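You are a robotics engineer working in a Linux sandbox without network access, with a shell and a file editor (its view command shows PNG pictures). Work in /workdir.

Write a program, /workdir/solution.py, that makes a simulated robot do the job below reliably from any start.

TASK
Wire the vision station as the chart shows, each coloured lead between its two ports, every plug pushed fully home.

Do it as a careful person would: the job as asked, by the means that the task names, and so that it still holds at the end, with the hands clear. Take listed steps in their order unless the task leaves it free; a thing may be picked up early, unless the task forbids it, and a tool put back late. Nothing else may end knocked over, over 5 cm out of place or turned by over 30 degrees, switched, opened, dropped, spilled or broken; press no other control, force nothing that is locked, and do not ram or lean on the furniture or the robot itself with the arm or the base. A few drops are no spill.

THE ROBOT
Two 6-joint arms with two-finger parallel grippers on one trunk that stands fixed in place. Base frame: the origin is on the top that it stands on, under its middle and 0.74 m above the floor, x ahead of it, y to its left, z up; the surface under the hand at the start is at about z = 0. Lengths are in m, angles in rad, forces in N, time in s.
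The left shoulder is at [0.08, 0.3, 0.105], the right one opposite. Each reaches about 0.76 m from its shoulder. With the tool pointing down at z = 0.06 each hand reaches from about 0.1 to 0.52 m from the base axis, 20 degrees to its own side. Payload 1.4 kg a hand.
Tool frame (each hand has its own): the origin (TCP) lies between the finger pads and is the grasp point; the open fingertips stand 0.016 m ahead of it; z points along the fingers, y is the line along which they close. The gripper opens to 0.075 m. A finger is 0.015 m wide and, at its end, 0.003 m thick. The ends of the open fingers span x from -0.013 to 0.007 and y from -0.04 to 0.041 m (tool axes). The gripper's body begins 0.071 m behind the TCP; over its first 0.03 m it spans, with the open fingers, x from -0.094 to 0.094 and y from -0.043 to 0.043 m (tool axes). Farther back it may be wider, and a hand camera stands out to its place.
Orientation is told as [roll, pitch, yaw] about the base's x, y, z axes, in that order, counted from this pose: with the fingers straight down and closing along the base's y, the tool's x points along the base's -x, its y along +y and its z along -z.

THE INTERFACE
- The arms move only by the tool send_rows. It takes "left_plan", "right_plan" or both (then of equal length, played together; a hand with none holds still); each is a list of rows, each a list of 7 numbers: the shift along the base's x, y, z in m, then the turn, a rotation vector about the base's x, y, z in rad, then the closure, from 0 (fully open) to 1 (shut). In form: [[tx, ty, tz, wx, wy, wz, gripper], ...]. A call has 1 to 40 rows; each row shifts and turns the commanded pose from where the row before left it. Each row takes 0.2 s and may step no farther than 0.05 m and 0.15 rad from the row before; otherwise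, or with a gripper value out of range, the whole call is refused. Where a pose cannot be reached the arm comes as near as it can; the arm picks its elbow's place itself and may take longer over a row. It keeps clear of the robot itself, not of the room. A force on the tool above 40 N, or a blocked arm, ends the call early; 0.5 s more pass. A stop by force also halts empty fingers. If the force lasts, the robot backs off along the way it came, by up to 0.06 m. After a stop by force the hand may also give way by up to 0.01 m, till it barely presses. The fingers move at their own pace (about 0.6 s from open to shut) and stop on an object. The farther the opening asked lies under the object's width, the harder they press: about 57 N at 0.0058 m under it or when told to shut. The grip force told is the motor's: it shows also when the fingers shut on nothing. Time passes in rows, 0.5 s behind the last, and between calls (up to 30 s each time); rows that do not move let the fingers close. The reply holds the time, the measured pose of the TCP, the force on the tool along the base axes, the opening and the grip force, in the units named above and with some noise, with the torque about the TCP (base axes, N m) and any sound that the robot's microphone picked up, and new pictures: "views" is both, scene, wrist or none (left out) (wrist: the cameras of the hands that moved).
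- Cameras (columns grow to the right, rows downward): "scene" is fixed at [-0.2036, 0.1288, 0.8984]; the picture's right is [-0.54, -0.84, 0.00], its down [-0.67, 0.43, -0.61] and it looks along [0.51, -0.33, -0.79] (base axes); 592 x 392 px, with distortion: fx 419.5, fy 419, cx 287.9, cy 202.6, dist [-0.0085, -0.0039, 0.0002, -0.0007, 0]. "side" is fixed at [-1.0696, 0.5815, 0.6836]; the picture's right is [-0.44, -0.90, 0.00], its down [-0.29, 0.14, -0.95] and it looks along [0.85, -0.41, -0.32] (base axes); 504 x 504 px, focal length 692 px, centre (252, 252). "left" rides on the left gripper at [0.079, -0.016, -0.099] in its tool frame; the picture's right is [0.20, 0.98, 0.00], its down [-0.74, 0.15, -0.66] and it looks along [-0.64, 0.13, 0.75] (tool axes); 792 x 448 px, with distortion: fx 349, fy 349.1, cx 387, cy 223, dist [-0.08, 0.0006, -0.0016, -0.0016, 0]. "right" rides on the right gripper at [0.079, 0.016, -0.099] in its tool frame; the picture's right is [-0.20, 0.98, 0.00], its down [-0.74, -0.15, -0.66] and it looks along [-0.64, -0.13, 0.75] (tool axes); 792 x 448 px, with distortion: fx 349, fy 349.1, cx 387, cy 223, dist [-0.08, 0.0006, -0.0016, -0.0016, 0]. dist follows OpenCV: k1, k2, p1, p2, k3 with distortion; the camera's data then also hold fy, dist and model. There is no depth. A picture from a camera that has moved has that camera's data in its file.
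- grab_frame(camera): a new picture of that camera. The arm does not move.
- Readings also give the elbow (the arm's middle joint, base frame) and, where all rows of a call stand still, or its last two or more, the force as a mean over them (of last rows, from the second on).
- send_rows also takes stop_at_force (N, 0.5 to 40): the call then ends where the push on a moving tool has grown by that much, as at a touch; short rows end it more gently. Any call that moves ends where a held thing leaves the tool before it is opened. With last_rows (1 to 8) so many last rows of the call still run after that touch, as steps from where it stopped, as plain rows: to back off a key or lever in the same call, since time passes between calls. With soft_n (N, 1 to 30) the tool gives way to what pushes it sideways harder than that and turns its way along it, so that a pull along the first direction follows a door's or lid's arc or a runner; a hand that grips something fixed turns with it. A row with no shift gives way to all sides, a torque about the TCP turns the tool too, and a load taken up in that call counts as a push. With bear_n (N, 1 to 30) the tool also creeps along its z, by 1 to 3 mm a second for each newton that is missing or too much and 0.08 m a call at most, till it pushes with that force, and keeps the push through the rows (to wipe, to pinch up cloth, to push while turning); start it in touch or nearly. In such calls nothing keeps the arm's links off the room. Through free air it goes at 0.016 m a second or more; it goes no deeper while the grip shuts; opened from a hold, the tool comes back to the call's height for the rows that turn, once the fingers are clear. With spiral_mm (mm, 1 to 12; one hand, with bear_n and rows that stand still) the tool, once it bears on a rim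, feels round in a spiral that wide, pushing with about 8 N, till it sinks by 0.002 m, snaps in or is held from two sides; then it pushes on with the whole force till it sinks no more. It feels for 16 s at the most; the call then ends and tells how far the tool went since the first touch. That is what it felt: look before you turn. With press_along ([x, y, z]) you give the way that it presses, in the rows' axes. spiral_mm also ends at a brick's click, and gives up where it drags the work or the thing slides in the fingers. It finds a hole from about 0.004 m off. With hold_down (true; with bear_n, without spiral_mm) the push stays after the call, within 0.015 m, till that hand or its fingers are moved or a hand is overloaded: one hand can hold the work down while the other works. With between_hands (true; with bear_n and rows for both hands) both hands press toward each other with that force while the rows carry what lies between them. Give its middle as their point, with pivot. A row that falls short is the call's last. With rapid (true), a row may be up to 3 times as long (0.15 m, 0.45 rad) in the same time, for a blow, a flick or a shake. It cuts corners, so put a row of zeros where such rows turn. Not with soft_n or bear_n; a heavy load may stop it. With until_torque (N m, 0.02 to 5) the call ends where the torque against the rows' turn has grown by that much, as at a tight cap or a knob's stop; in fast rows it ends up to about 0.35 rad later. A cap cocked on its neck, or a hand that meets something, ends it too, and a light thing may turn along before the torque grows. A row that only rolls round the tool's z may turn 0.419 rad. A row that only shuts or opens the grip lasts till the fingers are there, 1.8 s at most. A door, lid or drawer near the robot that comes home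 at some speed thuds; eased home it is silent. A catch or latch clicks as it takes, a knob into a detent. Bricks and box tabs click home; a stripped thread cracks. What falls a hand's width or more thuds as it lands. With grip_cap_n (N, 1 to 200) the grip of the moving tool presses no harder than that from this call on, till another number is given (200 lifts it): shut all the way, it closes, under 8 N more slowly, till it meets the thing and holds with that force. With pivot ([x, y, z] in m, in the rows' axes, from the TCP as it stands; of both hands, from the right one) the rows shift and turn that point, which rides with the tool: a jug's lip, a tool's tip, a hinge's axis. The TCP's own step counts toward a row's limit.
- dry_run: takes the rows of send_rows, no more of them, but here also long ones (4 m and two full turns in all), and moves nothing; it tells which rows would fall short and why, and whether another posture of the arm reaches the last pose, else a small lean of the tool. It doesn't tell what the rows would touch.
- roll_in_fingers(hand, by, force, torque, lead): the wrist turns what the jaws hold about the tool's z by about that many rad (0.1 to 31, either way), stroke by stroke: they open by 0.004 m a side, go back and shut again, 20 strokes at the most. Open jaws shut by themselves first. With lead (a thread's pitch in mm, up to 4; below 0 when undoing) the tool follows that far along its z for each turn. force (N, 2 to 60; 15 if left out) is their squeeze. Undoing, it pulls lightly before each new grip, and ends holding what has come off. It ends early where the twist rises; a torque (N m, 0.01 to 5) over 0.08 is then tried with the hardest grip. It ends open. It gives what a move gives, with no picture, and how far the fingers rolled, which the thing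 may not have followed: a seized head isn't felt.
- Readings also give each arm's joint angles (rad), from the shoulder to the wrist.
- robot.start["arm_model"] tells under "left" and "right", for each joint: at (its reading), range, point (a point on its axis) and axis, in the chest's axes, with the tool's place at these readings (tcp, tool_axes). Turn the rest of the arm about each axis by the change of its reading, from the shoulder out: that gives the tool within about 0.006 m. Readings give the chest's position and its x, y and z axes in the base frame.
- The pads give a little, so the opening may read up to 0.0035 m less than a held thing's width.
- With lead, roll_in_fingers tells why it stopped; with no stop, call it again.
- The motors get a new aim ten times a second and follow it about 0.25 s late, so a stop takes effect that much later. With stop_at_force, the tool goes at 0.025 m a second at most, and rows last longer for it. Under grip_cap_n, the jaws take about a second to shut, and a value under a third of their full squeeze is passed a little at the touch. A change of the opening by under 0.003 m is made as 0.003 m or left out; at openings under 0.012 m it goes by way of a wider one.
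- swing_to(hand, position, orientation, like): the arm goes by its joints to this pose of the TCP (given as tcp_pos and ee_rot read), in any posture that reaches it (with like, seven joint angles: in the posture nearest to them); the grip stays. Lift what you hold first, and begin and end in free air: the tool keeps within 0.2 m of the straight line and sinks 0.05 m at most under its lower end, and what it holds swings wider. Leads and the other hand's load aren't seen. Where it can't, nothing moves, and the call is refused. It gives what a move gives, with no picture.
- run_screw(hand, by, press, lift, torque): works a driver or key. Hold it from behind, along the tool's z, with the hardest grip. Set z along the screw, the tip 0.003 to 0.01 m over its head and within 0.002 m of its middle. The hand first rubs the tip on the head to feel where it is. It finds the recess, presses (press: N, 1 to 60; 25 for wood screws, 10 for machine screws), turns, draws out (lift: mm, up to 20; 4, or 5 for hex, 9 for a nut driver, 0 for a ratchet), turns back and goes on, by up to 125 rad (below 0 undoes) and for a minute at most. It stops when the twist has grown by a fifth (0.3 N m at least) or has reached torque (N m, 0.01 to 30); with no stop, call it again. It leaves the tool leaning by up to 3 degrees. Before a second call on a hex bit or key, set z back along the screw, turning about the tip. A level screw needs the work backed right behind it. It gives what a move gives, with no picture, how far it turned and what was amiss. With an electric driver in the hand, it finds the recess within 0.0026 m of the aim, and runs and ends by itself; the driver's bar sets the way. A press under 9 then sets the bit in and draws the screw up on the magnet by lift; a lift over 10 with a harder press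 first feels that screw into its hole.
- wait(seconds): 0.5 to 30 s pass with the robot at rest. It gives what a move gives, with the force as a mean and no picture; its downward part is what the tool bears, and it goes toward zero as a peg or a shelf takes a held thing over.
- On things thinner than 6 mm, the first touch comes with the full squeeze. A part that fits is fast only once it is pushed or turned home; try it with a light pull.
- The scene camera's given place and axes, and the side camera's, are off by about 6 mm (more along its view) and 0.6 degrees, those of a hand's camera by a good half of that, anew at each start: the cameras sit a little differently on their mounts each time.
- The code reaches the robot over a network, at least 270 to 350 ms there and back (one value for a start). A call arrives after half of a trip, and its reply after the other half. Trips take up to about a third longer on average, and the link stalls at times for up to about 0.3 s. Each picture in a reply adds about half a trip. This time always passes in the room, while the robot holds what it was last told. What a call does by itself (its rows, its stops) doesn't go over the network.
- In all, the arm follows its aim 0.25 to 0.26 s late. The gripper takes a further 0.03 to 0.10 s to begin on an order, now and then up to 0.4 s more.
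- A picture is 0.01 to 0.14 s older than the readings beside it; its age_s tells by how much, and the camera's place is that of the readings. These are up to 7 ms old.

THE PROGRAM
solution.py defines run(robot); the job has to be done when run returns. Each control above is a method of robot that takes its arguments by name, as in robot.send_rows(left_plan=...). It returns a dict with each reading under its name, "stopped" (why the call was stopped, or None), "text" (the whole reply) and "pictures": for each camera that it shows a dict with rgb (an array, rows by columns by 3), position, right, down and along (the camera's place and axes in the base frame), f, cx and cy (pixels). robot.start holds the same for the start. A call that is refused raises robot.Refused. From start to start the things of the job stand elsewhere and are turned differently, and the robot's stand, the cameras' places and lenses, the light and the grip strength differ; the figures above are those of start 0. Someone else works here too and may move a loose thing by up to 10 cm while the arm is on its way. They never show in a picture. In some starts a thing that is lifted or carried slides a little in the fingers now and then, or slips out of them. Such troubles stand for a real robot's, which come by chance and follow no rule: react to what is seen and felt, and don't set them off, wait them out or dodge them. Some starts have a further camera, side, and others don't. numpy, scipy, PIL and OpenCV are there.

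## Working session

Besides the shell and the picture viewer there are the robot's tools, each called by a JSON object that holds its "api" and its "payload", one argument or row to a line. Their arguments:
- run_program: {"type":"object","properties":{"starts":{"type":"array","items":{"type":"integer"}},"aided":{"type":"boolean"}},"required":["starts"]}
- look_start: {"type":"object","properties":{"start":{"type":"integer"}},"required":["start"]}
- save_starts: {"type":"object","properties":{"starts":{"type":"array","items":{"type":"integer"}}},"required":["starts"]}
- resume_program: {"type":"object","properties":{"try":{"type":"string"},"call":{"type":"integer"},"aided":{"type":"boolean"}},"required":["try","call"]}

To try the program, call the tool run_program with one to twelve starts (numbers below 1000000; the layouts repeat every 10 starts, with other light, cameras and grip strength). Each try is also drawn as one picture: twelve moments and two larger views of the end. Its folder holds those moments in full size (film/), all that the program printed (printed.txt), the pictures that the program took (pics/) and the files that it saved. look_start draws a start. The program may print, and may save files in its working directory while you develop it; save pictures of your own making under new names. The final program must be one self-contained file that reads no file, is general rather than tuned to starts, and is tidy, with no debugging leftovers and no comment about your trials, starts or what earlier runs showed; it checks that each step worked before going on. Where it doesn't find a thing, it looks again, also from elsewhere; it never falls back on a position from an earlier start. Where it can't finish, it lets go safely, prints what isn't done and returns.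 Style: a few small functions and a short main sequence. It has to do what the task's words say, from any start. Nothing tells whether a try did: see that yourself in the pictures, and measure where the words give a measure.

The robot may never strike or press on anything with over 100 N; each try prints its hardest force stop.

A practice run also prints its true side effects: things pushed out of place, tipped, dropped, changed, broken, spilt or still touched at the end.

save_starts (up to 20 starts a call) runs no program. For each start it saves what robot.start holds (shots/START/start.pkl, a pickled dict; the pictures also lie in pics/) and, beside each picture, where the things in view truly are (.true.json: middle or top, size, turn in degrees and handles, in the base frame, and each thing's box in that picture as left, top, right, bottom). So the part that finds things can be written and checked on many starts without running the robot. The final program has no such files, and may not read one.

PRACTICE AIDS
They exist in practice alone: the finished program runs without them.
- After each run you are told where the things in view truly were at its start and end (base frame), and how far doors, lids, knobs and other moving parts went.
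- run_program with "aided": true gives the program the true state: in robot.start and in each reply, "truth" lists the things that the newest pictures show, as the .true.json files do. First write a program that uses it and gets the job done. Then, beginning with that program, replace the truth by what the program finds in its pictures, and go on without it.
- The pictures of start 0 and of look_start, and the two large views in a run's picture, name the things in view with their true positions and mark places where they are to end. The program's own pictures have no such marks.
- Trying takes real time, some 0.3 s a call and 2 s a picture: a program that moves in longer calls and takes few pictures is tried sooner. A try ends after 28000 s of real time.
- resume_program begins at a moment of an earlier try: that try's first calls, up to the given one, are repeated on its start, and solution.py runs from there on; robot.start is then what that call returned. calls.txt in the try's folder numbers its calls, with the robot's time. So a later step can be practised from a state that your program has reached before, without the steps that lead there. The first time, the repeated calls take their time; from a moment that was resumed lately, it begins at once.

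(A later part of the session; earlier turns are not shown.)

```bash
cd /workdir && wc -l core.py && sed -n 1,420p core.py
```

```text
1305 core.py
"""Wires the vision station with the right arm, guided by its hand camera."""
import contextlib
import itertools

import cv2
import numpy as np

CHART = {"green": ("CAMERA", "LAN"), "blue": ("USB", "BEACON"),
         "red": ("LIGHT", "OUT 2"), "yellow": ("IN 1", "SENSOR")}

# Station frame: origin on the bench under the middle of the controller's front,
# x along the row, y into the fronts, z up.
PORT_Z = 0.042
PORTS = {"LIGHT": (-0.2358, "round"), "CAMERA": (-0.160, "lan"), "OUT 1": (-0.085, "round"),
         "OUT 2": (-0.051, "round"), "LAN": (-0.017, "lan"), "USB": (0.017, "usb"),
         "IN 1": (0.051, "round"), "IN 2": (0.085, "round"), "BEACON": (0.160, "usb"),
         "SENSOR": (0.2358, "round")}
MOUTHS = {"round": (0.0066, 0.0066), "lan": (0.0132, 0.009), "usb": (0.0132, 0.0056)}
NOSES = {"round": 0.009, "lan": 0.012, "usb": 0.008}
LED = (0.0951, 0.0379)
PRINT_SPOTS = ([(x, 0.021) for x in np.linspace(-0.085, 0.085, 11)]
               + [(x, 0.038) for x in np.linspace(-0.075, 0.015, 6)]
               + [(x + d, 0.021) for x in (-0.2358, -0.16, 0.16, 0.2358) for d in (-0.013, 0, 0.013)])
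TEXEL = 0.0004
HUES = {"red": (2, 18), "green": (130, 25), "blue": (225, 18), "yellow": (49, 12)}

JOINTS = [0, 1, 3, 4, 5, 6]
STIFFNESS = np.array([80, 80, 80, 10, 10, 10.0])
PLAY = np.array([0.0055, 0.012, 0.010, 0.011, 0.0105, 0.0075])
FLEX = np.array([0.08, 0.05, 0.05, 0.027, 0.027, 0.027])
FINGERTIPS = np.array([[0.007, -0.0392, 0.016], [0.007, 0.0408, 0.016]])
TIP_PIXELS = [(288, 187), (488, 153)]
TIP_SHAPES = [[(-2, 0), (2.5, 0), (8, 10), (12.4, 20), (-15.6, 20)],
              [(-2, 0), (2, 0), (20.3, 20), (-5, 20), (-5.2, 4)]]

# Boxes in the station frame (x from, to, y from, to, top): the units, their rail, the chart.
BOXES = [(-0.266, -0.206, 0, 0.07, 0.085), (-0.19, -0.13, 0, 0.07, 0.075),
         (-0.18, -0.14, 0.012, 0.055, 0.125), (-0.11, 0.11, 0, 0.07, 0.1),
         (0.13, 0.19, 0, 0.07, 0.075), (0.136, 0.184, 0.01, 0.06, 0.175),
         (0.206, 0.266, 0, 0.07, 0.075), (0.21, 0.262, 0.02, 0.05, 0.12),
         (-0.285, 0.285, 0.015, 0.055, 0.008), (-0.24, 0.36, 0.11, 0.4, 0.39)]
# Posts in the base frame (x, y, radius, top): the camera mast and the feet of both arms.
POSTS = np.array([(0, 0, 0.048, 0.04), (0, 0, 0.03, 0.09), (-0.01, 0, 0.018, 0.2),
                  (0.06, -0.3, 0.05, 0.12), (0.06, 0.3, 0.09, 0.4)])
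# Balls in the tool frame (x, y, z, radius): a finger, from its pad; the gripper, camera and wrist.
FINGER = np.vstack([np.linspace((-0.012, 0.003, 0.004, 0.003), (-0.058, 0.004, -0.058, 0.003), 14),
                    [(0.004, 0.002, 0.013, 0.003), (0.004, 0.008, -0.015, 0.004), (0, 0.014, -0.04, 0.006),
                     (0, 0.02, -0.062, 0.007), (-0.035, 0.018, -0.064, 0.008), (-0.091, 0.004, -0.074, 0.004)]])
GRIPPER = np.array([(x, y, -0.085, 0.012) for x in (-0.01, -0.045, -0.08) for y in (-0.036, 0.036)]
                   + [(0.08, 0.016, -0.101, 0.025), (0.03, 0.01, -0.12, 0.015),
                      (-0.044, 0, -0.13, 0.032), (-0.11, 0, -0.175, 0.045)])


class Trouble(Exception):
    """A step did not work."""


# ---------------------------------------------------------------- geometry

def pose(shift=(0, 0, 0), turn=(0, 0, 0)):
    T = np.eye(4)
    T[:3, :3] = cv2.Rodrigues(np.array(turn, float))[0]
    T[:3, 3] = shift
    return T


def turn_of(R):
    w = np.array([R[2, 1] - R[1, 2], R[0, 2] - R[2, 0], R[1, 0] - R[0, 1]]) / 2
    return w if R.trace() > 2.9999 else cv2.Rodrigues(np.array(R))[0].ravel()


def step_between(A, B):
    """Shift and rotation vector, in base axes, that take pose A to pose B."""
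    return np.r_[B[:3, 3] - A[:3, 3], turn_of(B[:3, :3] @ A[:3, :3].T)]


def stepped(A, step):
    T = pose(turn=step[3:]) @ A
    T[:3, 3] = A[:3, 3] + step[:3]
    return T


def raised(T, height):
    """The tool pose lifted within the plane of its fingers."""
    return pose(height * ((0, 0, 1) - T[2, 1] * T[:3, 1])) @ T


def distance(A, B):
    return np.linalg.norm(A[:3, 3] - B[:3, 3])


def apply(T, points):
    return np.asarray(points) @ T[:3, :3].T + T[:3, 3]


inv = np.linalg.inv
DOWN = np.diag([-1.0, 1, -1, 1])
MOUNT = pose((0.079, 0.0165, -0.0995), (-0.5161, -0.6316, 1.689))


def hand_pose(position, yaw, tilt):
    """Tool pose whose fingers lean by tilt from straight down toward yaw."""
    return pose(position, (0, 0, yaw)) @ pose(turn=(0, -tilt, 0)) @ DOWN


def robust_fit(residual, x0, prior, rounds=4, start=None):
    """Gauss-Newton with a Cauchy loss and a Gaussian prior; returns estimate and covariance."""
    x, information = x0.copy() if start is None else start.copy(), inv(prior)
    for k in range(rounds):
        r = residual(x)
        J = np.array([residual(x + d) - r for d in 1e-5 * np.eye(len(x))]).T / 1e-5
        JW = J.T / (1 + (r / max(2.0, np.median(np.abs(r)) * 2)) ** 2)
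        covariance = inv(JW @ J + information)
        x -= covariance @ (JW @ r + information @ (x - x0))
    return x, covariance


# ---------------------------------------------------------------- arm

class Arm:
    """The right arm: kinematics, and moves that make up for the joints' friction."""

    def __init__(self, robot):
        self.robot = robot
        model, chest = robot.start["arm_model"]["right"], robot.start["chest position"]
        self.q0, self.limits, self.points, axes = (
            np.array(model[key])[JOINTS] for key in ("at", "range", "point", "axis"))
        self.points += chest
        self.axes = axes / np.linalg.norm(axes, axis=1)[:, None]
        self.tool0 = pose(np.add(model["tcp"], chest),
                          cv2.Rodrigues(np.array(model["tool_axes"]).T)[0].ravel())
        self.q, self.command, self.bias = self.q0, None, np.zeros(6)
        self.grip, self.heard = 0.0, ""
        self.read(robot.start)

    def chain(self, q):
        """Tool pose, and a point and the direction of each joint's axis."""
        T, points, axes = np.eye(4), [], []
        for point, axis, angle in zip(self.points, self.axes, q - self.q0):
            points.append(apply(T, point))
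            axes.append(T[:3, :3] @ axis)
            link = pose(turn=axis * angle)
            link[:3, 3] = point - link[:3, :3] @ point
            T = T @ link
        return T @ self.tool0, np.array(points), np.array(axes)

    def fk(self, q):
        return self.chain(q)[0]

    def jacobian(self, q):
        T, points, axes = self.chain(q)
        return T, np.vstack([np.cross(axes, T[:3, 3] - points).T, axes.T])

    def ik(self, target, q, margin=0.08):
        """Joint angles nearest to the target pose, and by how much they miss it."""
        weight = np.array([1, 1, 1, 0.2, 0.2, 0.2])
        for _ in range(40):
            T, J = self.jacobian(q)
            miss, J = step_between(T, target) * weight, J * weight[:, None]
            if miss @ miss < 1e-12:
                break
            d = np.linalg.solve(J.T @ J + 1e-5 * np.eye(6), J.T @ miss)
            q = np.clip(q + d * min(1, 0.4 / np.abs(d).max()),
                        self.limits[:, 0] + margin, self.limits[:, 1] - margin)
        return q, np.linalg.norm(miss)

    def read(self, reply):
        """Takes the readings; the links trail the motors by a share of the motors' lag."""
        roll, pitch, yaw = reply["right_ee_rot"]
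        T = hand_pose(reply["right_tcp_pos"], yaw, -pitch) @ pose(turn=(-roll, 0, 0))
        self.motors = self.ik(T, np.array(reply["right_joint angles"])[JOINTS], -0.1)[0]
        self.command = self.motors if self.command is None else self.command
        self.q, self.width = self.motors - FLEX * (self.command - self.motors), reply["right_width"]
        self.force = np.linalg.norm(reply["right_wrist_force"])
        self.heard += reply.get("heard", "")

    def rows(self, commands):
        rows = []
        for a, b in zip([self.command] + commands, commands):
            step = step_between(self.fk(a), self.fk(b))
            n = 1 + int(max(np.linalg.norm(step[:3]) / 0.04, np.linalg.norm(step[3:]) / 0.125))
            poses = [self.fk(q) for q in np.linspace(a, b, n + 1)]
            rows += [[*map(float, step_between(A, B)), self.grip] for A, B in zip(poses, poses[1:])]
        return rows

    def leading(self, path):
        """Commands that lead the joints by their dead bands, and the way each joint last moves."""
        commands, last, moving = [], self.q, np.zeros(6)
        for q in path:
            way = np.sign(q - last) * (np.abs(q - last) > 0.0007)
            moving, last = np.where(way != 0, (way, q), (moving, last))
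            commands.append(q + self.bias + PLAY * moving)
        return commands, moving

    def can_follow(self, path):
        """Whether the robot's own check lets the arm through these joint angles."""
        rows = self.rows(self.leading(path)[0][::-2][::-1])[:40]
        return "fall short" not in self.robot.dry_run(right_plan=rows)["text"]

    def send(self, commands):
        """Plays commanded joint angles, one a row."""
        rows = self.rows(commands)
        for k in range(0, len(rows), 40):
            reply = self.robot.send_rows(right_plan=rows[k:k + 40])
            if reply["stopped"] or "out of reach" in reply["text"]:
                self.command, self.bias = None, np.zeros(6)
                self.read(self.robot.wait(seconds=1.5))
                raise Trouble(reply["stopped"] or "a pose was out of reach")
        self.command = commands[-1]
        self.read(reply)

    def follow(self, path, free=True):
        """Runs through joint angles; in free air it learns from the miss."""
        commands, moving = self.leading(path)
        self.send(commands + commands[-1:])
        if distance(self.fk(path[-1]), self.fk(self.q)) > 0.018:
            self.bias = np.zeros(6)
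            self.send([self.q] * 2)
            raise Trouble("the hand was held back")
        if free:
            miss = np.clip(path[-1] - self.q, -0.02, 0.02) * (moving != 0)
            self.bias = np.clip(self.bias + miss / 2, -0.02, 0.02)

    def lean(self, q, point, force):
        """Holds the joints at q while the tool bears on a point with this force.

        The lead is capped, for the robot lets go with a jerk when a command leads it too far.
        """
        T, J = self.jacobian(q)
        lead = (1 + FLEX) * (J.T @ np.r_[force, np.cross(point - T[:3, 3], force)]) / STIFFNESS
        lead /= max(1, distance(self.fk(q + self.bias + lead), self.fk(self.motors)) / 0.152)
        self.send([q + self.bias + lead])

    def set_width(self, width, rows=0):
        self.grip = float(np.clip(1 - width / 0.075, 0, 1))
        if rows:
            self.send([self.command] * rows)


# ---------------------------------------------------------------- pictures

class View:
    """A hand camera picture with its lens and its pose in the base frame."""

    def __init__(self, picture, T):
        self.rgb, self.T = picture["rgb"].astype(np.float32), T
        self.grey = self.rgb.mean(2)
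        self.hue, self.saturation, _ = cv2.split(
            cv2.cvtColor(cv2.GaussianBlur(self.rgb, (0, 0), 0.6), cv2.COLOR_RGB2HSV))
        self.K = np.array([[picture["f"], 0, picture["cx"]],
                           [0, picture.get("fy", picture["f"]), picture["cy"]], [0, 0, 1.0]])
        self.dist = np.array(picture.get("dist", np.zeros(5)), float)

    def project(self, points, T=None):
        p = apply(inv(self.T if T is None else T), points)
        x, y = (p[..., k] / np.maximum(p[..., 2], 0.005) for k in (0, 1))
        k1, k2, p1, p2, k3 = self.dist
        r2 = np.minimum(x * x + y * y, 3.5)
        radial = 1 + r2 * (k1 + r2 * (k2 + r2 * k3))
        u = x * radial + 2 * p1 * x * y + p2 * (r2 + 2 * x * x)
        v = y * radial + 2 * p2 * x * y + p1 * (r2 + 2 * y * y)
        return np.stack([u, v], -1) * self.K.diagonal()[:2] + self.K[:2, 2]

    def on_level(self, pixels, z):
        """Where the pixels' rays meet the level z, and how deep that is in the view."""
        flat = cv2.undistortPointsIter(np.reshape(pixels, (-1, 1, 2)).astype(float), self.K,
                                       self.dist, None, None, (3, 20, 1e-6)).reshape(-1, 2)
        rays = np.c_[flat, np.ones(len(flat))] @ self.T[:3, :3].T
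        depth = (z - self.T[2, 3]) / np.minimum(rays[:, 2], -1e-3)
        return self.T[:3, 3] + rays * depth[:, None], depth

    def holds(self, pixels, margin=3):
        size = np.array(self.grey.shape[::-1])
        return ((pixels > margin) & (pixels < size - 1 - margin)).all(-1)


def sample(image, pixels):
    pixels = pixels.astype(np.float32)
    return cv2.remap(image, pixels[..., 0], pixels[..., 1], cv2.INTER_LINEAR,
                     borderMode=cv2.BORDER_REPLICATE)


def best_match(image, template):
    """Sub-pixel offset of the template from the image's middle, and its correlation."""
    score = cv2.matchTemplate(image, template, cv2.TM_CCOEFF_NORMED)
    _, best, _, (x, y) = cv2.minMaxLoc(score)
    if not (0 < x < score.shape[1] - 1 and 0 < y < score.shape[0] - 1):
        return np.zeros(2), 0.0
    fine = [(a - c) / (2 * (a - 2 * b + c) - 1e-9)
            for a, b, c in (score[y, x - 1:x + 2], score[y - 1:y + 2, x])]
    return np.add((x, y), fine) - (np.array(score.shape[::-1]) - 1) / 2, best


def spot_template(width, height, round_):
    """A dark port, or lamp, on a plain front."""
    nx, ny = int((width / 2 + 0.004) / TEXEL), int((height / 2 + 0.004) / TEXEL)
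    y, x = np.abs(np.mgrid[-ny:ny + 1, -nx:nx + 1]) * TEXEL
    outside = np.hypot(x, y) - width / 2 if round_ else np.maximum(x - width / 2, y - height / 2)
    return cv2.GaussianBlur(np.clip(outside / TEXEL + 0.5, 0, 1).astype(np.float32), (0, 0), 1.3)


def find_fingertip(view, pixel, shape):
    template = np.ones((8 * 27, 8 * 45), np.float32)
    corners = (np.array(shape) + (22, 6) + 0.5) * 8
    corners[corners[:, 1] > 200, 1] += 4
    cv2.fillPoly(template, [corners.round().astype(np.int32)], 0)
    template = cv2.GaussianBlur(cv2.resize(template, (45, 27), interpolation=cv2.INTER_AREA), (0, 0), 0.8)
    x, y = pixel
    offset, score = best_match(view.rgb[y - 36:y + 51, x - 52:x + 53].max(2), template)
    return pixel + offset, score


def dark_spots(view):
    """Pixels that are darker than a whole ring around them, darkest first."""
    level = np.log(cv2.GaussianBlur(view.grey, (0, 0), 1.2) + 10)
    depth = np.zeros_like(level)
    for radius in (7, 11):
        ring = np.zeros((2 * radius + 1,) * 2, np.uint8)
        cv2.circle(ring, (radius, radius), radius, 1)
        depth = np.maximum(depth, cv2.erode(level, ring) - level)
    depth = cv2.GaussianBlur(depth, (0, 0), 1.5)
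    rows, columns = np.nonzero((depth == cv2.dilate(depth, np.ones((13, 13)))) & (depth > 0.08))
    return np.c_[columns, rows][np.argsort(-depth[rows, columns])[:45]].astype(float)


def find_port_row(view):
    """Station pose that explains most dark spots as ports, with those ports and spots."""
    pixels = dark_spots(view)
    if len(pixels) < 6:
        return None
    places = view.on_level(pixels, PORT_Z)[0] @ [1, 1j, 0]
    camera = view.T[:3, 3] @ [1, 1j, 0]
    xs = np.array([x for x, _ in PORTS.values()])
    best, found = 4.5, None
    for a, b in itertools.permutations(places, 2):
        for xa, xb in itertools.combinations(xs, 2):
            along = (b - a) / (xb - xa)
            if abs(abs(along) - 1) > 0.2 or ((camera - a) / along).imag > 0:
                continue
            gaps = np.abs((a + (xs - xa) * along)[:, None] - places)
            slack = 0.003 + 0.35 * np.abs((xs - xa) * (xs - xb))
            fits = gaps.min(1) < slack
            score = np.sum(fits * (1 - gaps.min(1) / 0.02))
            if score > best:
                middle = a - xa * along
                best, found = score, ((middle.real, middle.imag, np.angle(along)),
                                      xs[fits], pixels[gaps.argmin(1)[fits]])
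    return found


class Tracker:
    """Kalman filter for the station's pose and for the errors of arm and camera.

    State: station x, y, yaw; camera mount (6); fixed joint errors (6); joint errors
    that change with the posture (6); scale error of the learnt print.
    """

    SPREAD = np.r_[0.05, 0.05, 0.2, [0.003] * 3, [0.006] * 3, 0.01, 0.025, 0.025, [0.04] * 3,
                   [0.004] * 3, [0.008] * 3, 0.01]

    def __init__(self, arm):
        self.arm, self.q = arm, arm.q
        self.x, self.P = np.zeros(22), np.diag(self.SPREAD ** 2)
        self.marks, self.seen = [], 0

    def station(self, x=None):
        x = self.x if x is None else x
        return pose((x[0], x[1], 0), (0, 0, x[2]))

    def joint_error(self, q):
        return self.x[9:15] + self.x[15:21] * self.memory(q)

    def memory(self, q):
        return np.exp(-np.linalg.norm(q - self.q) / 0.5 - 0.005)

    def tool(self):
        return self.arm.fk(self.arm.q + self.joint_error(self.arm.q))

    def mount(self, x):
        return MOUNT @ pose(x[3:6], x[6:9])

    def camera(self, x):
        return self.arm.fk(self.q + x[9:15] + x[15:21]) @ self.mount(x)

    def on_front(self, spots, x):
        """Base frame points of (along, above the ports, is learnt print) on the fronts."""
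        along, up, learnt = np.moveaxis(np.asarray(spots, float), -1, 0)
        return apply(self.station(x),
                     np.stack([along, 0 * up, PORT_Z + up * (1 + learnt * x[21])], -1))

    def front_pixels(self, view, spot, nx, ny):
        rows, columns = np.mgrid[-ny:ny + 1, -nx:nx + 1] * TEXEL
        return view.project(self.on_front(spot + np.stack([columns, rows, 0 * rows], -1), self.x))

    def look(self):
        """Takes a picture and corrects the state by the marks that it shows."""
        reply = self.arm.robot.grab_frame(camera="right")
        self.arm.heard += reply.get("heard", "")
        keep = np.ones(22)
        keep[15:21] = self.memory(self.arm.q)
        self.q, self.x = self.arm.q, self.x * keep
        fresh = (1 - keep ** 2 + 0.15 * (keep < 1)) * self.SPREAD ** 2
        self.P = self.P * np.outer(keep, keep) + np.diag(fresh)
        view = View(reply["pictures"]["right"], self.camera(self.x))
        self.match(view)
        return view

    def match(self, view):
        x0, self.seen = self.x, 0
        for reach in (0.011, 0.003):
            spots, pixels = self.find_marks(view, reach)
            if len(spots) < 3:
                self.x = x0
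                break
            self.x, P = robust_fit(self.mark_residual(view, spots, pixels, 0.35), x0, self.P,
                                   start=self.x)
            view.T = self.camera(self.x)
        else:
            misses = np.linalg.norm(view.project(self.on_front(spots, self.x)) - pixels, axis=1)
            self.P, self.seen = P, int(np.sum(misses < 1))
```

```bash
cd /workdir && sed -n 420,860p core.py
```

```text
            self.P, self.seen = P, int(np.sum(misses < 1))
        view.T = self.camera(self.x)

    def mark_residual(self, view, spots, pixels, noise):
        return lambda x: (view.project(self.on_front(spots, x), self.camera(x)) - pixels).ravel() / noise

    def find_marks(self, view, reach):
        spots, pixels, n = [], [], int(reach / TEXEL)
        for spot, template in self.marks:
            ny, nx = np.array(template.shape) // 2
            grid = self.front_pixels(view, spot, nx + n, ny + n)
            fineness = np.ptp(grid[:, nx + n], axis=0).max() / len(grid)
            if fineness < 0.2 or not view.holds(grid[n:-n, n:-n]).all():
                continue
            if fineness < 0.6:
                template = cv2.GaussianBlur(template, (0, 0), 0.45 / fineness)
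            offset, score = best_match(sample(view.grey, grid), template)
            if score > 0.85:
                spots.append(spot)
                pixels.append(view.project(self.on_front(spot + np.r_[offset * TEXEL, 0], self.x)))
        return np.array(spots), np.array(pixels)

    def sees_mouth(self, view, port):
        return any(tuple(spot) == (PORTS[port][0], 0, 0) for spot in self.find_marks(view, 0.003)[0])

    def place_camera(self, view, tips):
        """Places the camera on the hand by the pixels of the open fingers' tips."""
        self.x, self.P = robust_fit(
            lambda x: (view.project(FINGERTIPS, self.mount(x)) - tips).ravel() / 0.6, self.x, self.P)

    def find_station(self, view):
        found = find_port_row(view)
        if found is None:
            return False
        before = self.x.copy(), self.P
        self.x[:3], xs, pixels = found
        spots = np.c_[xs, np.zeros((len(xs), 2))]
        self.x, self.P = robust_fit(self.mark_residual(view, spots, pixels, 2.0), self.x, self.P)
        self.marks = [(np.array([x, 0, 0]), spot_template(*MOUTHS[kind], kind == "round"))
                      for x, kind in PORTS.values()]
        self.marks.append((np.r_[LED, 0], spot_template(0.005, 0.005, True)))
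        view.T = self.camera(self.x)
        self.match(view)
        if self.seen < 6:
            (self.x, self.P), self.marks = before, []
        return self.seen >= 6

    def learn_print(self, view, spots):
        """Keeps patches of the labels as marks, for when plugs hide the ports."""
        for spot in spots:
            grid = self.front_pixels(view, np.r_[spot, 1], 20, 15)
            if view.holds(grid).all() and (grid[..., 1] < 175 - 0.17 * (grid[..., 0] - 288)).all():
                self.marks.append((np.r_[spot, 1], sample(view.grey, grid)))


# ---------------------------------------------------------------- plugs
# Plug frame: origin in the middle of the body's front face, x along the nose, z up.

def plug_corners():
    """The chamfered body's 24 corners, then two rings of 16 for the boot."""
    half, ring = np.array([0.0299, 0.0173, 0.016]) / 2, np.arange(16) * np.pi / 8
    body = [np.multiply(signs, half - 0.003 * (1 - axis)) - (half[0], 0, 0)
            for signs in itertools.product((-1, 1), repeat=3) for axis in np.eye(3)]
    return np.vstack([body] + [np.c_[np.full(16, x), r * np.cos(ring), r * np.sin(ring)]
                               for x, r in ((-0.0299, 0.0054), (-0.042, 0.0034))])


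PLUG = plug_corners()
MIDDLE = np.array([-0.015, 0, 0])
# How far a plug's shift and turn may differ from the guess: on the bench, in the fingers
# (where it shows well, and where it does not), in a port.
LYING = (0.01, 0.01, 0.002, 0.1, 0.08, 0.3)
HELD = (0.003, 0.001, 0.003, 0.012, 0.14, 0.012)
STEADY = (0.0004, 0.001, 0.001, 0.012, 0.005, 0.012)
SEATED = (0.004, 0.0005, 0.0005, 0.1, 0.015, 0.01)


def colour_map(view, colour):
    middle, spread = HUES[colour]
    return (np.clip((spread - np.abs((view.hue - middle + 180) % 360 - 180)) / 4 + 0.5, 0, 1)
            * np.clip((view.saturation - 0.25) / 0.2, 0, 1))


def plug_outline(view, T):
    """Points of the plug on its outline in the picture, and the outward normals there."""
    pixels = view.project(apply(T, PLUG)).astype(np.float32)
    hulls = [cv2.convexHull(pixels[a:b], returnPoints=False).ravel() + a for a, b in ((0, 24), (24, 56))]
    points, normals = [], []
    for hull, other in zip(hulls, hulls[::-1]):
        for i, j in zip(hull, np.roll(hull, -1)):
            edge = pixels[j] - pixels[i]
            length = np.linalg.norm(edge)
            n = min(int(length / 1.5 + 0.5), 40) * (min(i, j) < 40)
            for t in (np.arange(n) + 0.5) / max(n, 1):
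                if cv2.pointPolygonTest(pixels[other], tuple(map(float, pixels[i] + t * edge)), True) < -1.5:
                    points.append(PLUG[i] + t * (PLUG[j] - PLUG[i]))
                    normals.append((edge[1] / length, -edge[0] / length))
    return np.reshape(points, (-1, 3)), np.reshape(normals, (-1, 2))


def find_edges(view, colours, pixels, normals, reach):
    """Where the colour ends along each normal, to a fraction of a pixel."""
    along = np.arange(-reach - 3, reach + 3.1, 0.5)
    sums = sample(colours, pixels[:, None] + along[:, None] * normals[:, None]).cumsum(1)
    drop, along = (2 * sums[:, 6:-6] - sums[:, :-12] - sums[:, 12:]) / 6, along[6:-6] + 0.25
    best = (drop - 0.02 * np.abs(along)).argmax(1)
    edges = pixels + along[best, None] * normals
    across = np.arange(-2.5, 2.6, 0.5)
    for _ in range(3):
        rgb = sample(view.rgb, edges[:, None] + across[:, None] * normals[:, None])
        rgb -= 0.8 * rgb.mean(2, keepdims=True)
        rgb -= rgb[:, -2:].mean(1, keepdims=True)
        inner = rgb[:, :2].mean(1, keepdims=True)
        share = np.clip((rgb * inner).sum(2) / ((inner ** 2).sum(2) + 1), 0, 1)
        edges += (share.sum(1, keepdims=True) - len(across) / 2) / 2 * normals
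    return edges, (drop[np.arange(len(best)), best] > 0.5) & view.holds(edges)


def fit_plug(view, colours, guess, spread, reaches=(8, 5, 3, 2), start=None, held=False):
    """Plug pose that fits its outline, and the share of the outline that agrees."""
    def placed(x):
        return guess @ pose(MIDDLE + x[:3], x[3:]) @ pose(-MIDDLE)

    def misses(x):
        return ((view.project(apply(placed(x), points[found])) - edges[found]) * normals[found]).sum(1)

    x = np.zeros(6) if start is None else np.array(start, float)
    for reach in reaches:
        points, normals = plug_outline(view, placed(x))
        if held:
            clear = (np.abs(points[:, 1]) < 0.006) | (points[:, 0] < -0.0265)
            points, normals = points[clear], normals[clear]
        if len(points) < 12:
            return guess, 0.0
        edges, found = find_edges(view, colours, view.project(apply(placed(x), points)), normals, reach)
        if found.sum() < 10:
            return guess, 0.0
        x, _ = robust_fit(lambda x: misses(x) / 0.4, np.zeros(6), np.diag(np.square(spread)), 2, x)
    return placed(x), np.sum(np.abs(misses(x)) < 0.8) / len(points)


def best_fit(fits):
    return max(fits, key=lambda fit: fit[1])


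def distinct(fits, apart):
    """The best fit of each place."""
    kept = []
    for T, quality in sorted(fits, key=lambda fit: -fit[1]):
        if all(distance(T, other) > apart for other, _ in kept):
            kept.append((T, quality))
    return kept


def covered(view, points, corner=(0, 0), shape=None):
    """Mask of what the points' hull covers of the picture, or of a window in it."""
    mask = np.zeros(view.grey.shape if shape is None else shape, np.uint8)
    pixels = ((view.project(points) - corner) * 16).astype(np.int32)
    return cv2.fillConvexPoly(mask, cv2.convexHull(pixels), 1, shift=4) > 0


def sheen(view, colour, plug):
    """Colour map of a held plug's top, which mirrors what is behind it and keeps only a tint."""
    tint = view.saturation * np.cos(np.radians(view.hue - HUES[colour][0]))
    top, behind = (
        covered(view, apply(plug, [(x, y, z) for x, z in (near, (0, 0.014)) for y in (-0.007, 0.007)]))
        for near in ((-0.027, 0.005), (0, 0.01)))
    plain = max(np.percentile(tint[behind], 85), -0.1)
    return np.float32(top * (view.saturation < 0.5) * np.clip((tint - plain - 0.06) / 0.1, 0, 1))


def tail(view, colours, plug):
    """Share of the stretch behind a lying plug's body where its boot or cable shows."""
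    reach, angle = np.meshgrid(np.linspace(0.006, 0.04, 18), np.linspace(-0.5, 0.5, 25))
    fan = np.stack([-0.03 - reach * np.cos(angle), reach * np.sin(angle), -reach / 10], -1)
    beside_body = colours * ~covered(view, apply(plug, PLUG[:24]))
    return sample(beside_body, view.project(apply(levelled(plug), fan))).max(0).mean()


def overlap(view, colours, T, middle, size):
    """How well the plug at this pose covers the colour in a window of the picture."""
    corner = np.maximum(np.subtract(middle, size), 0).astype(int)
    window = colours[corner[1]:corner[1] + 2 * size, corner[0]:corner[0] + 2 * size]
    mask = np.any([covered(view, apply(T, part), corner, window.shape) for part in (PLUG[:24], PLUG[24:])], 0)
    return (mask * window).sum() / (np.maximum(mask, window).sum() + 1)


def lying_plugs(view, colours):
    """Pose and quality of the plugs that the colour map shows on the bench."""
    thickness = cv2.distanceTransform((colours > 0.5).astype(np.uint8), cv2.DIST_L2, 5)
    thickness = cv2.GaussianBlur(thickness, (0, 0), 2)
    rows, columns = np.nonzero((thickness == cv2.dilate(thickness, np.ones((15, 15)))) & (thickness > 2.5))
    plugs = []
    for pixel in zip(columns, rows):
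        (place,), (depth,) = view.on_level(pixel, 0.008)
        scale = view.K[0, 0] / depth
        if not 0.004 < thickness[pixel[::-1]] / scale < 0.016:
            continue
        guesses = [pose(place, (0, 0, yaw)) @ pose(-MIDDLE) for yaw in np.arange(24) * np.pi / 12]
        guesses.sort(key=lambda T: -overlap(view, colours, T, pixel, int(0.035 * scale)))
        guesses = [guesses[0], next(T for T in guesses if T[:3, 0] @ guesses[0][:3, 0] < -0.5)]
        fits = [fit_plug(view, colours, T, LYING) for T in guesses]
        plugs.append(max(fits, key=lambda fit: fit[1] + 0.4 * tail(view, colours, fit[0])))
    return [(levelled(T), quality) for T, quality in distinct(plugs, 0.02) if quality > 0.55]


def levelled(plug):
    """The plug's pose without the roll and pitch that the fit gave it."""
    x, y, z = apply(plug, MIDDLE)
    return pose((x, y, np.clip(z, 0.006, 0.016)), (0, 0, np.arctan2(plug[1, 0], plug[0, 0]))) @ pose(-MIDDLE)


def squared(held):
    """A plug's pose in the tool frame as the flat pads make it: in the middle and parallel to them."""
    x, _, z = apply(held, MIDDLE)
    pitch = np.arctan2(-held[2, 0], held[0, 0])
    return pose((x, 0, z), (0, pitch, 0)) @ pose(-MIDDLE, (np.pi * (held[1, 1] < 0), 0, 0))


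def cable_points(view, colours):
    """Points along the middle of the cable that the colour map shows on the bench."""
    thickness = cv2.distanceTransform((colours > 0.5).astype(np.uint8), cv2.DIST_L2, 5)
    rows, columns = np.nonzero((thickness >= 1.9) & (thickness > cv2.dilate(thickness, np.ones((3, 3))) - 0.5))
    if not len(rows):
        return np.zeros((0, 3))
    points, depth = view.on_level(np.c_[columns, rows], 0.003)
    return points[thickness[rows, columns] * depth / view.K[0, 0] < 0.005]


# ---------------------------------------------------------------- the hand

class Hand:
    """Moves the true tool, as the tracker knows it, clear of the room."""

    def __init__(self, robot):
        self.arm = Arm(robot)
        self.eye = Tracker(self.arm)
        self.seated, self.tried, self.held = set(), [], None
        self.lying, self.loose = {colour: [] for colour in CHART}, np.zeros((0, 3))
        self.rolls, self.assured = dict.fromkeys(PORTS, 0.0), dict.fromkeys(PORTS, 0)

    def open_ports(self, colour):
        return [port for port in CHART[colour] if port not in self.seated]

    def plugs_except(self, colour):
        """Points of the other leads' loose plugs, as they were last seen."""
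        return np.reshape([apply(T, [(-0.008, 0, 0), (-0.024, 0, 0)]) for other in CHART if other != colour
                           for T, _ in self.lying[other]], (-1, 3))

    def before_station(self, x, y, z, tilt, yaw=0.0):
        return self.eye.station() @ hand_pose((x, y, z), np.pi / 2 + yaw, tilt)

    def socket(self, port, gap=0.0):
        """Pose of a plug that stands this far out of the port."""
        return (self.eye.station() @ pose((PORTS[port][0], -gap, PORT_Z), (0, 0, np.pi / 2))
                @ pose(turn=(self.rolls[port], 0, 0)))

    def boxes(self):
        return BOXES + [(PORTS[port][0] - 0.009, PORTS[port][0] + 0.009, -0.05, 0, 0.05)
                        for port in self.seated]

    def clearance(self, T, width, held=None):
        """Least distance from the room of the hand at pose T, and of the plug that it holds."""
        finger = FINGER + (0, width / 2, 0, 0)
        balls = np.vstack([GRIPPER, finger, finger * (1, -1, 1, 1)])
        if held is not None:
            balls = np.vstack([balls, np.c_[apply(held, [(0.006, 0, 0), (-0.01, 0, 0)]), (0.006, 0.01)]])
        points = apply(T, balls[:, :3])[:, None]
        x, y, z = np.moveaxis(apply(inv(self.eye.station()), points), -1, 0)
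        x0, x1, y0, y1, top = np.transpose(self.boxes())
        beside = np.hypot(x - np.clip(x, x0, x1), y - np.clip(y, y0, y1))
        posts = np.vstack([POSTS] + [(x, y, 0.012, 0.016) for x, y, _ in self.loose])
        around = np.maximum(np.linalg.norm(points[..., :2] - posts[:, :2], axis=2) - posts[:, 2], 0)
        gaps = np.hypot(np.hstack([beside, around]), np.maximum(z - np.r_[top, posts[:, 3]], 0))
        return (gaps - balls[:, 3:]).min()

    def posture(self, T):
        """True joint angles for the pose; None where it is out of reach."""
        q, miss = self.arm.ik(T, self.arm.q0)
        return q if miss < 0.001 else None

    def room_at(self, T, width):
        room = self.clearance(T, width)
        return room if room < 0 or self.posture(T) is not None else -1

    def as_read(self, q):
        return q - self.eye.joint_error(q - self.eye.x[9:15])

    def line(self, start, end, pace):
        """Joint angles from start to end that keep the TCP on a straight line."""
        a, b = self.arm.fk(start)[:3, 3], self.arm.fk(end)[:3, 3]
        n = 1 + int(max(np.linalg.norm(b - a), np.abs(end - start).max() / 5) / pace)
        path = []
        for t in np.arange(1, n + 1) / n:
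            T = self.arm.fk(start + t * (end - start))
            T[:3, 3] = a + t * (b - a)
            path.append(self.arm.ik(T, start + t * (end - start))[0])
        return path

    def move(self, target, pace=0.01, free=True):
        """Goes straight to a pose that is near, or known to have a clear way."""
        q = self.arm.q + self.eye.joint_error(self.arm.q)
        path = self.line(q, self.arm.ik(target, q)[0], pace)
        self.arm.follow([self.as_read(q) for q in path], free)

    def settle(self, target):
        for _ in range(3):
            self.move(target, 0.006)
            if distance(self.eye.tool(), target) < 0.0025:
                break

    def detours(self, goal):
        """Ways to the goal: straight, or drawn back from the station and lifted."""
        yield [goal]
        station = self.eye.station()
        for lift, back in ((0.08, 0.2), (0.08, -0.06), (0.08, -0.09), (0.13, 0.2), (0.13, -0.08), (0.17, -0.1)):
            ends = [inv(station) @ T for T in (self.eye.tool(), goal)]
            for T in ends:
                T[1:3, 3] = min(T[1, 3], back), max(T[2, 3], lift)
            first, second = (station @ T for T in ends)
            middle = self.before_station(np.clip(np.mean(ends, 0)[0, 3], -0.15, 0.2), -0.08, lift, 0.4)
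            yield from ([first, goal], [second, goal], [first, second, goal], [first, middle, goal], [middle, goal])

    def routes(self, goal):
        """Joint angles of the ways to the goal that are clear of the room."""
        width = max(self.arm.width, 0.075 * (1 - self.arm.grip))
        needed = min(0.006, *(self.clearance(T, width, self.held) - 0.002 for T in (self.eye.tool(), goal)))
        for way in self.detours(goal) if self.room_at(goal, width) > 0 else ():
            postures = [self.arm.q + self.eye.joint_error(self.arm.q), *map(self.posture, way)]
            if any(q is None for q in postures):
                continue
            path = [q for ends in zip(postures, postures[1:]) for q in self.line(*ends, 0.025)]
            if all(self.clearance(self.arm.fk(q), width, self.held) > needed for q in path):
                yield [self.as_read(q) for q in path]

    def go(self, goal, onward=None):
        """Goes to the pose by a clear way; False where there is none, or none onward from there."""
        beyond = [] if onward is None else [self.as_read(self.arm.ik(onward, self.arm.q0)[0])]
        for path in itertools.islice(self.routes(goal), 3):
            if self.arm.can_follow(path + beyond):
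                self.arm.follow(path)
                return True
        return False

    def bench(self, view):
        """Mask of the picture without the station and the room around the bench."""
        rows, columns = np.mgrid[:view.grey.shape[0]:4, :view.grey.shape[1]:4]
        ends = view.on_level(np.c_[columns.ravel(), rows.ravel()], 0.0)[0]
        shown = (np.linalg.norm(ends[:, :2] - POSTS[3, :2], axis=1) < 0.7) & (ends[:, 0] > -0.15) & (ends[:, 1] > -0.7)
        origin, ends = (apply(inv(self.eye.station()), p) for p in (view.T[:3, 3], ends))
        for x0, x1, y0, y1, top in self.boxes():
            bottom = 0.032 if y0 < 0 else -0.01
            near, far = np.sort((np.array([[[x0, y0, bottom]], [[x1, y1, top]]]) - origin) / (ends - origin), axis=0)
            shown &= near.max(1) > np.minimum(far.min(1), 1)
        shown = cv2.erode(shown.reshape(rows.shape).astype(np.uint8), np.ones((2, 2)))
        return cv2.resize(shown, view.grey.shape[::-1], interpolation=cv2.INTER_NEAREST)

    def colours(self, view, colour):
        """Colour map without the amber sensor, whose hue lies just under that of the yellow lead."""
        corners = [(PORTS["SENSOR"][0] + x, 0, z) for x in (-0.034, 0.034) for z in (0, 0.08)]
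        front = covered(view, apply(self.eye.station(), corners))
        amber = view.hue[front & (view.saturation > 0.4) & (np.abs(view.hue - 43) < 17)]
        if colour != "yellow" or len(amber) < 2000:
            return colour_map(view, colour)
        above = np.clip((view.hue - np.percentile(amber, 35) - 3) / 2 + 0.5, 0, 1)
        return colour_map(view, colour) * np.where(front, above, 1)


# ---------------------------------------------------------------- finding

def find_fingers(hand):
    """Looks at the open fingers against the bench, turning them in the light till both stand out."""
    views = [View(hand.arm.robot.start["pictures"]["right"], None)]
    for yaw in (0, 0.7, -0.7, 1.4):
        hand.move(hand_pose((0.28, -0.32, 0.14), yaw, 0.1), 0.025)
        views.append(hand.eye.look())
        tips, scores = zip(*(best_fit(find_fingertip(view, pixel, shape) for view in views)
                             for pixel, shape in zip(TIP_PIXELS, TIP_SHAPES)))
        if min(scores) > 0.94:
            break
    if min(scores) < 0.8:
        raise Trouble("the fingertips cannot be made out")
    hand.eye.place_camera(views[-1], tips)


def survey(hand):
    """Finds the station, and learns its print and the arm's errors from several sides."""
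    eye = hand.eye
    find_fingers(hand)
    for x, y, yaw in ((0.26, -0.22, 0.8), (0.22, -0.18, 0.8), (0.3, -0.25, 0.8),
                      (0.24, -0.2, 0.4), (0.28, -0.24, 1.2)):
        hand.move(hand_pose((x, y, 0.22), yaw, 0.65), 0.025)
        if eye.find_station(eye.look()):
            break
    else:
        raise Trouble("the station was not found")
    for x, y, z, tilt, yaw in ((0.12, -0.14, 0.15, 0.35, -0.4), (-0.08, -0.1, 0.15, 0.3, 0.4)):
        hand.move(hand.before_station(x, y, z, tilt, yaw), 0.025)
        eye.look()
    for x in (-0.17, 0.0, 0.17):
        hand.move(hand.before_station(x, -0.07, 0.15, 0.85), 0.025)
        eye.learn_print(eye.look(), [s for s in PRINT_SPOTS if abs(s[0] - x * 1.15) < 0.098])
    return True


# Where the hand stands to search the bench (x, y, z, tilt, yaw), by the x that it then looks at.
LOOKOUTS = [(-0.42, (-0.3, -0.04, 0.13, 0.3, 0.3)), (-0.26, (-0.18, -0.09, 0.14, 0.1, 0.4)),
            (-0.09, (-0.08, -0.13, 0.13, -0.1, 0.0)), (0.1, (0.1, -0.14, 0.13, -0.1, 0.0)),
            (0.3, (0.24, -0.13, 0.12, 0.2, -0.5)), (0.44, (0.3, -0.1, 0.13, 0.5, -0.6)),
            (-0.6, (-0.08, -0.13, 0.13, 0.0, 1.3)), (0.6, (0.1, -0.2, 0.13, 0.0, -1.3))]


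def scan(hand, colour):
    """Notes the loose plugs that a new picture shows; returns points of this lead's cable."""
    view = hand.eye.look()
    bench = hand.bench(view)
    for other in filter(hand.open_ports, CHART):
        new = [(T, quality - distance(T, view.T) / 2) for T, quality in lying_plugs(view, bench * colour_map(view, other))]
        hand.lying[other] = distinct(hand.lying[other] + new, 0.035)[:len(hand.open_ports(other))]
    return cable_points(view, bench * colour_map(view, colour))


def search(hand, colour):
    """Looks over the bench, past open and shut fingers, till it has the lead's loose plugs."""
    ports, cable = hand.open_ports(colour), np.zeros((0, 3))
    expected = 1.3 * np.mean([PORTS[port][0] for port in ports])
    hand.lying = {other: [(T, trust - 1) for T, trust in hand.lying[other] if other != colour] for other in CHART}
    for _, lookout in sorted(LOOKOUTS, key=lambda entry: abs(entry[0] - expected)):
        if sum(trust > 0.5 for _, trust in hand.lying[colour]) < len(ports) and hand.go(hand.before_station(*lookout)):
            for width in (0.075, SHUT):
                hand.arm.set_width(width, rows=3)
                cable = np.vstack([cable, scan(hand, colour)])
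    hand.loose = hand.plugs_except(colour)
    return [T for T, _ in hand.lying[colour]], cable


def find_again(hand, colour, plug):
    """The pose of a lying plug, as seen from just above it."""
    view = hand.eye.look()
    colours = hand.bench(view) * colour_map(view, colour)
    guesses = [plug] + [T for T, _ in lying_plugs(view, colours)
```

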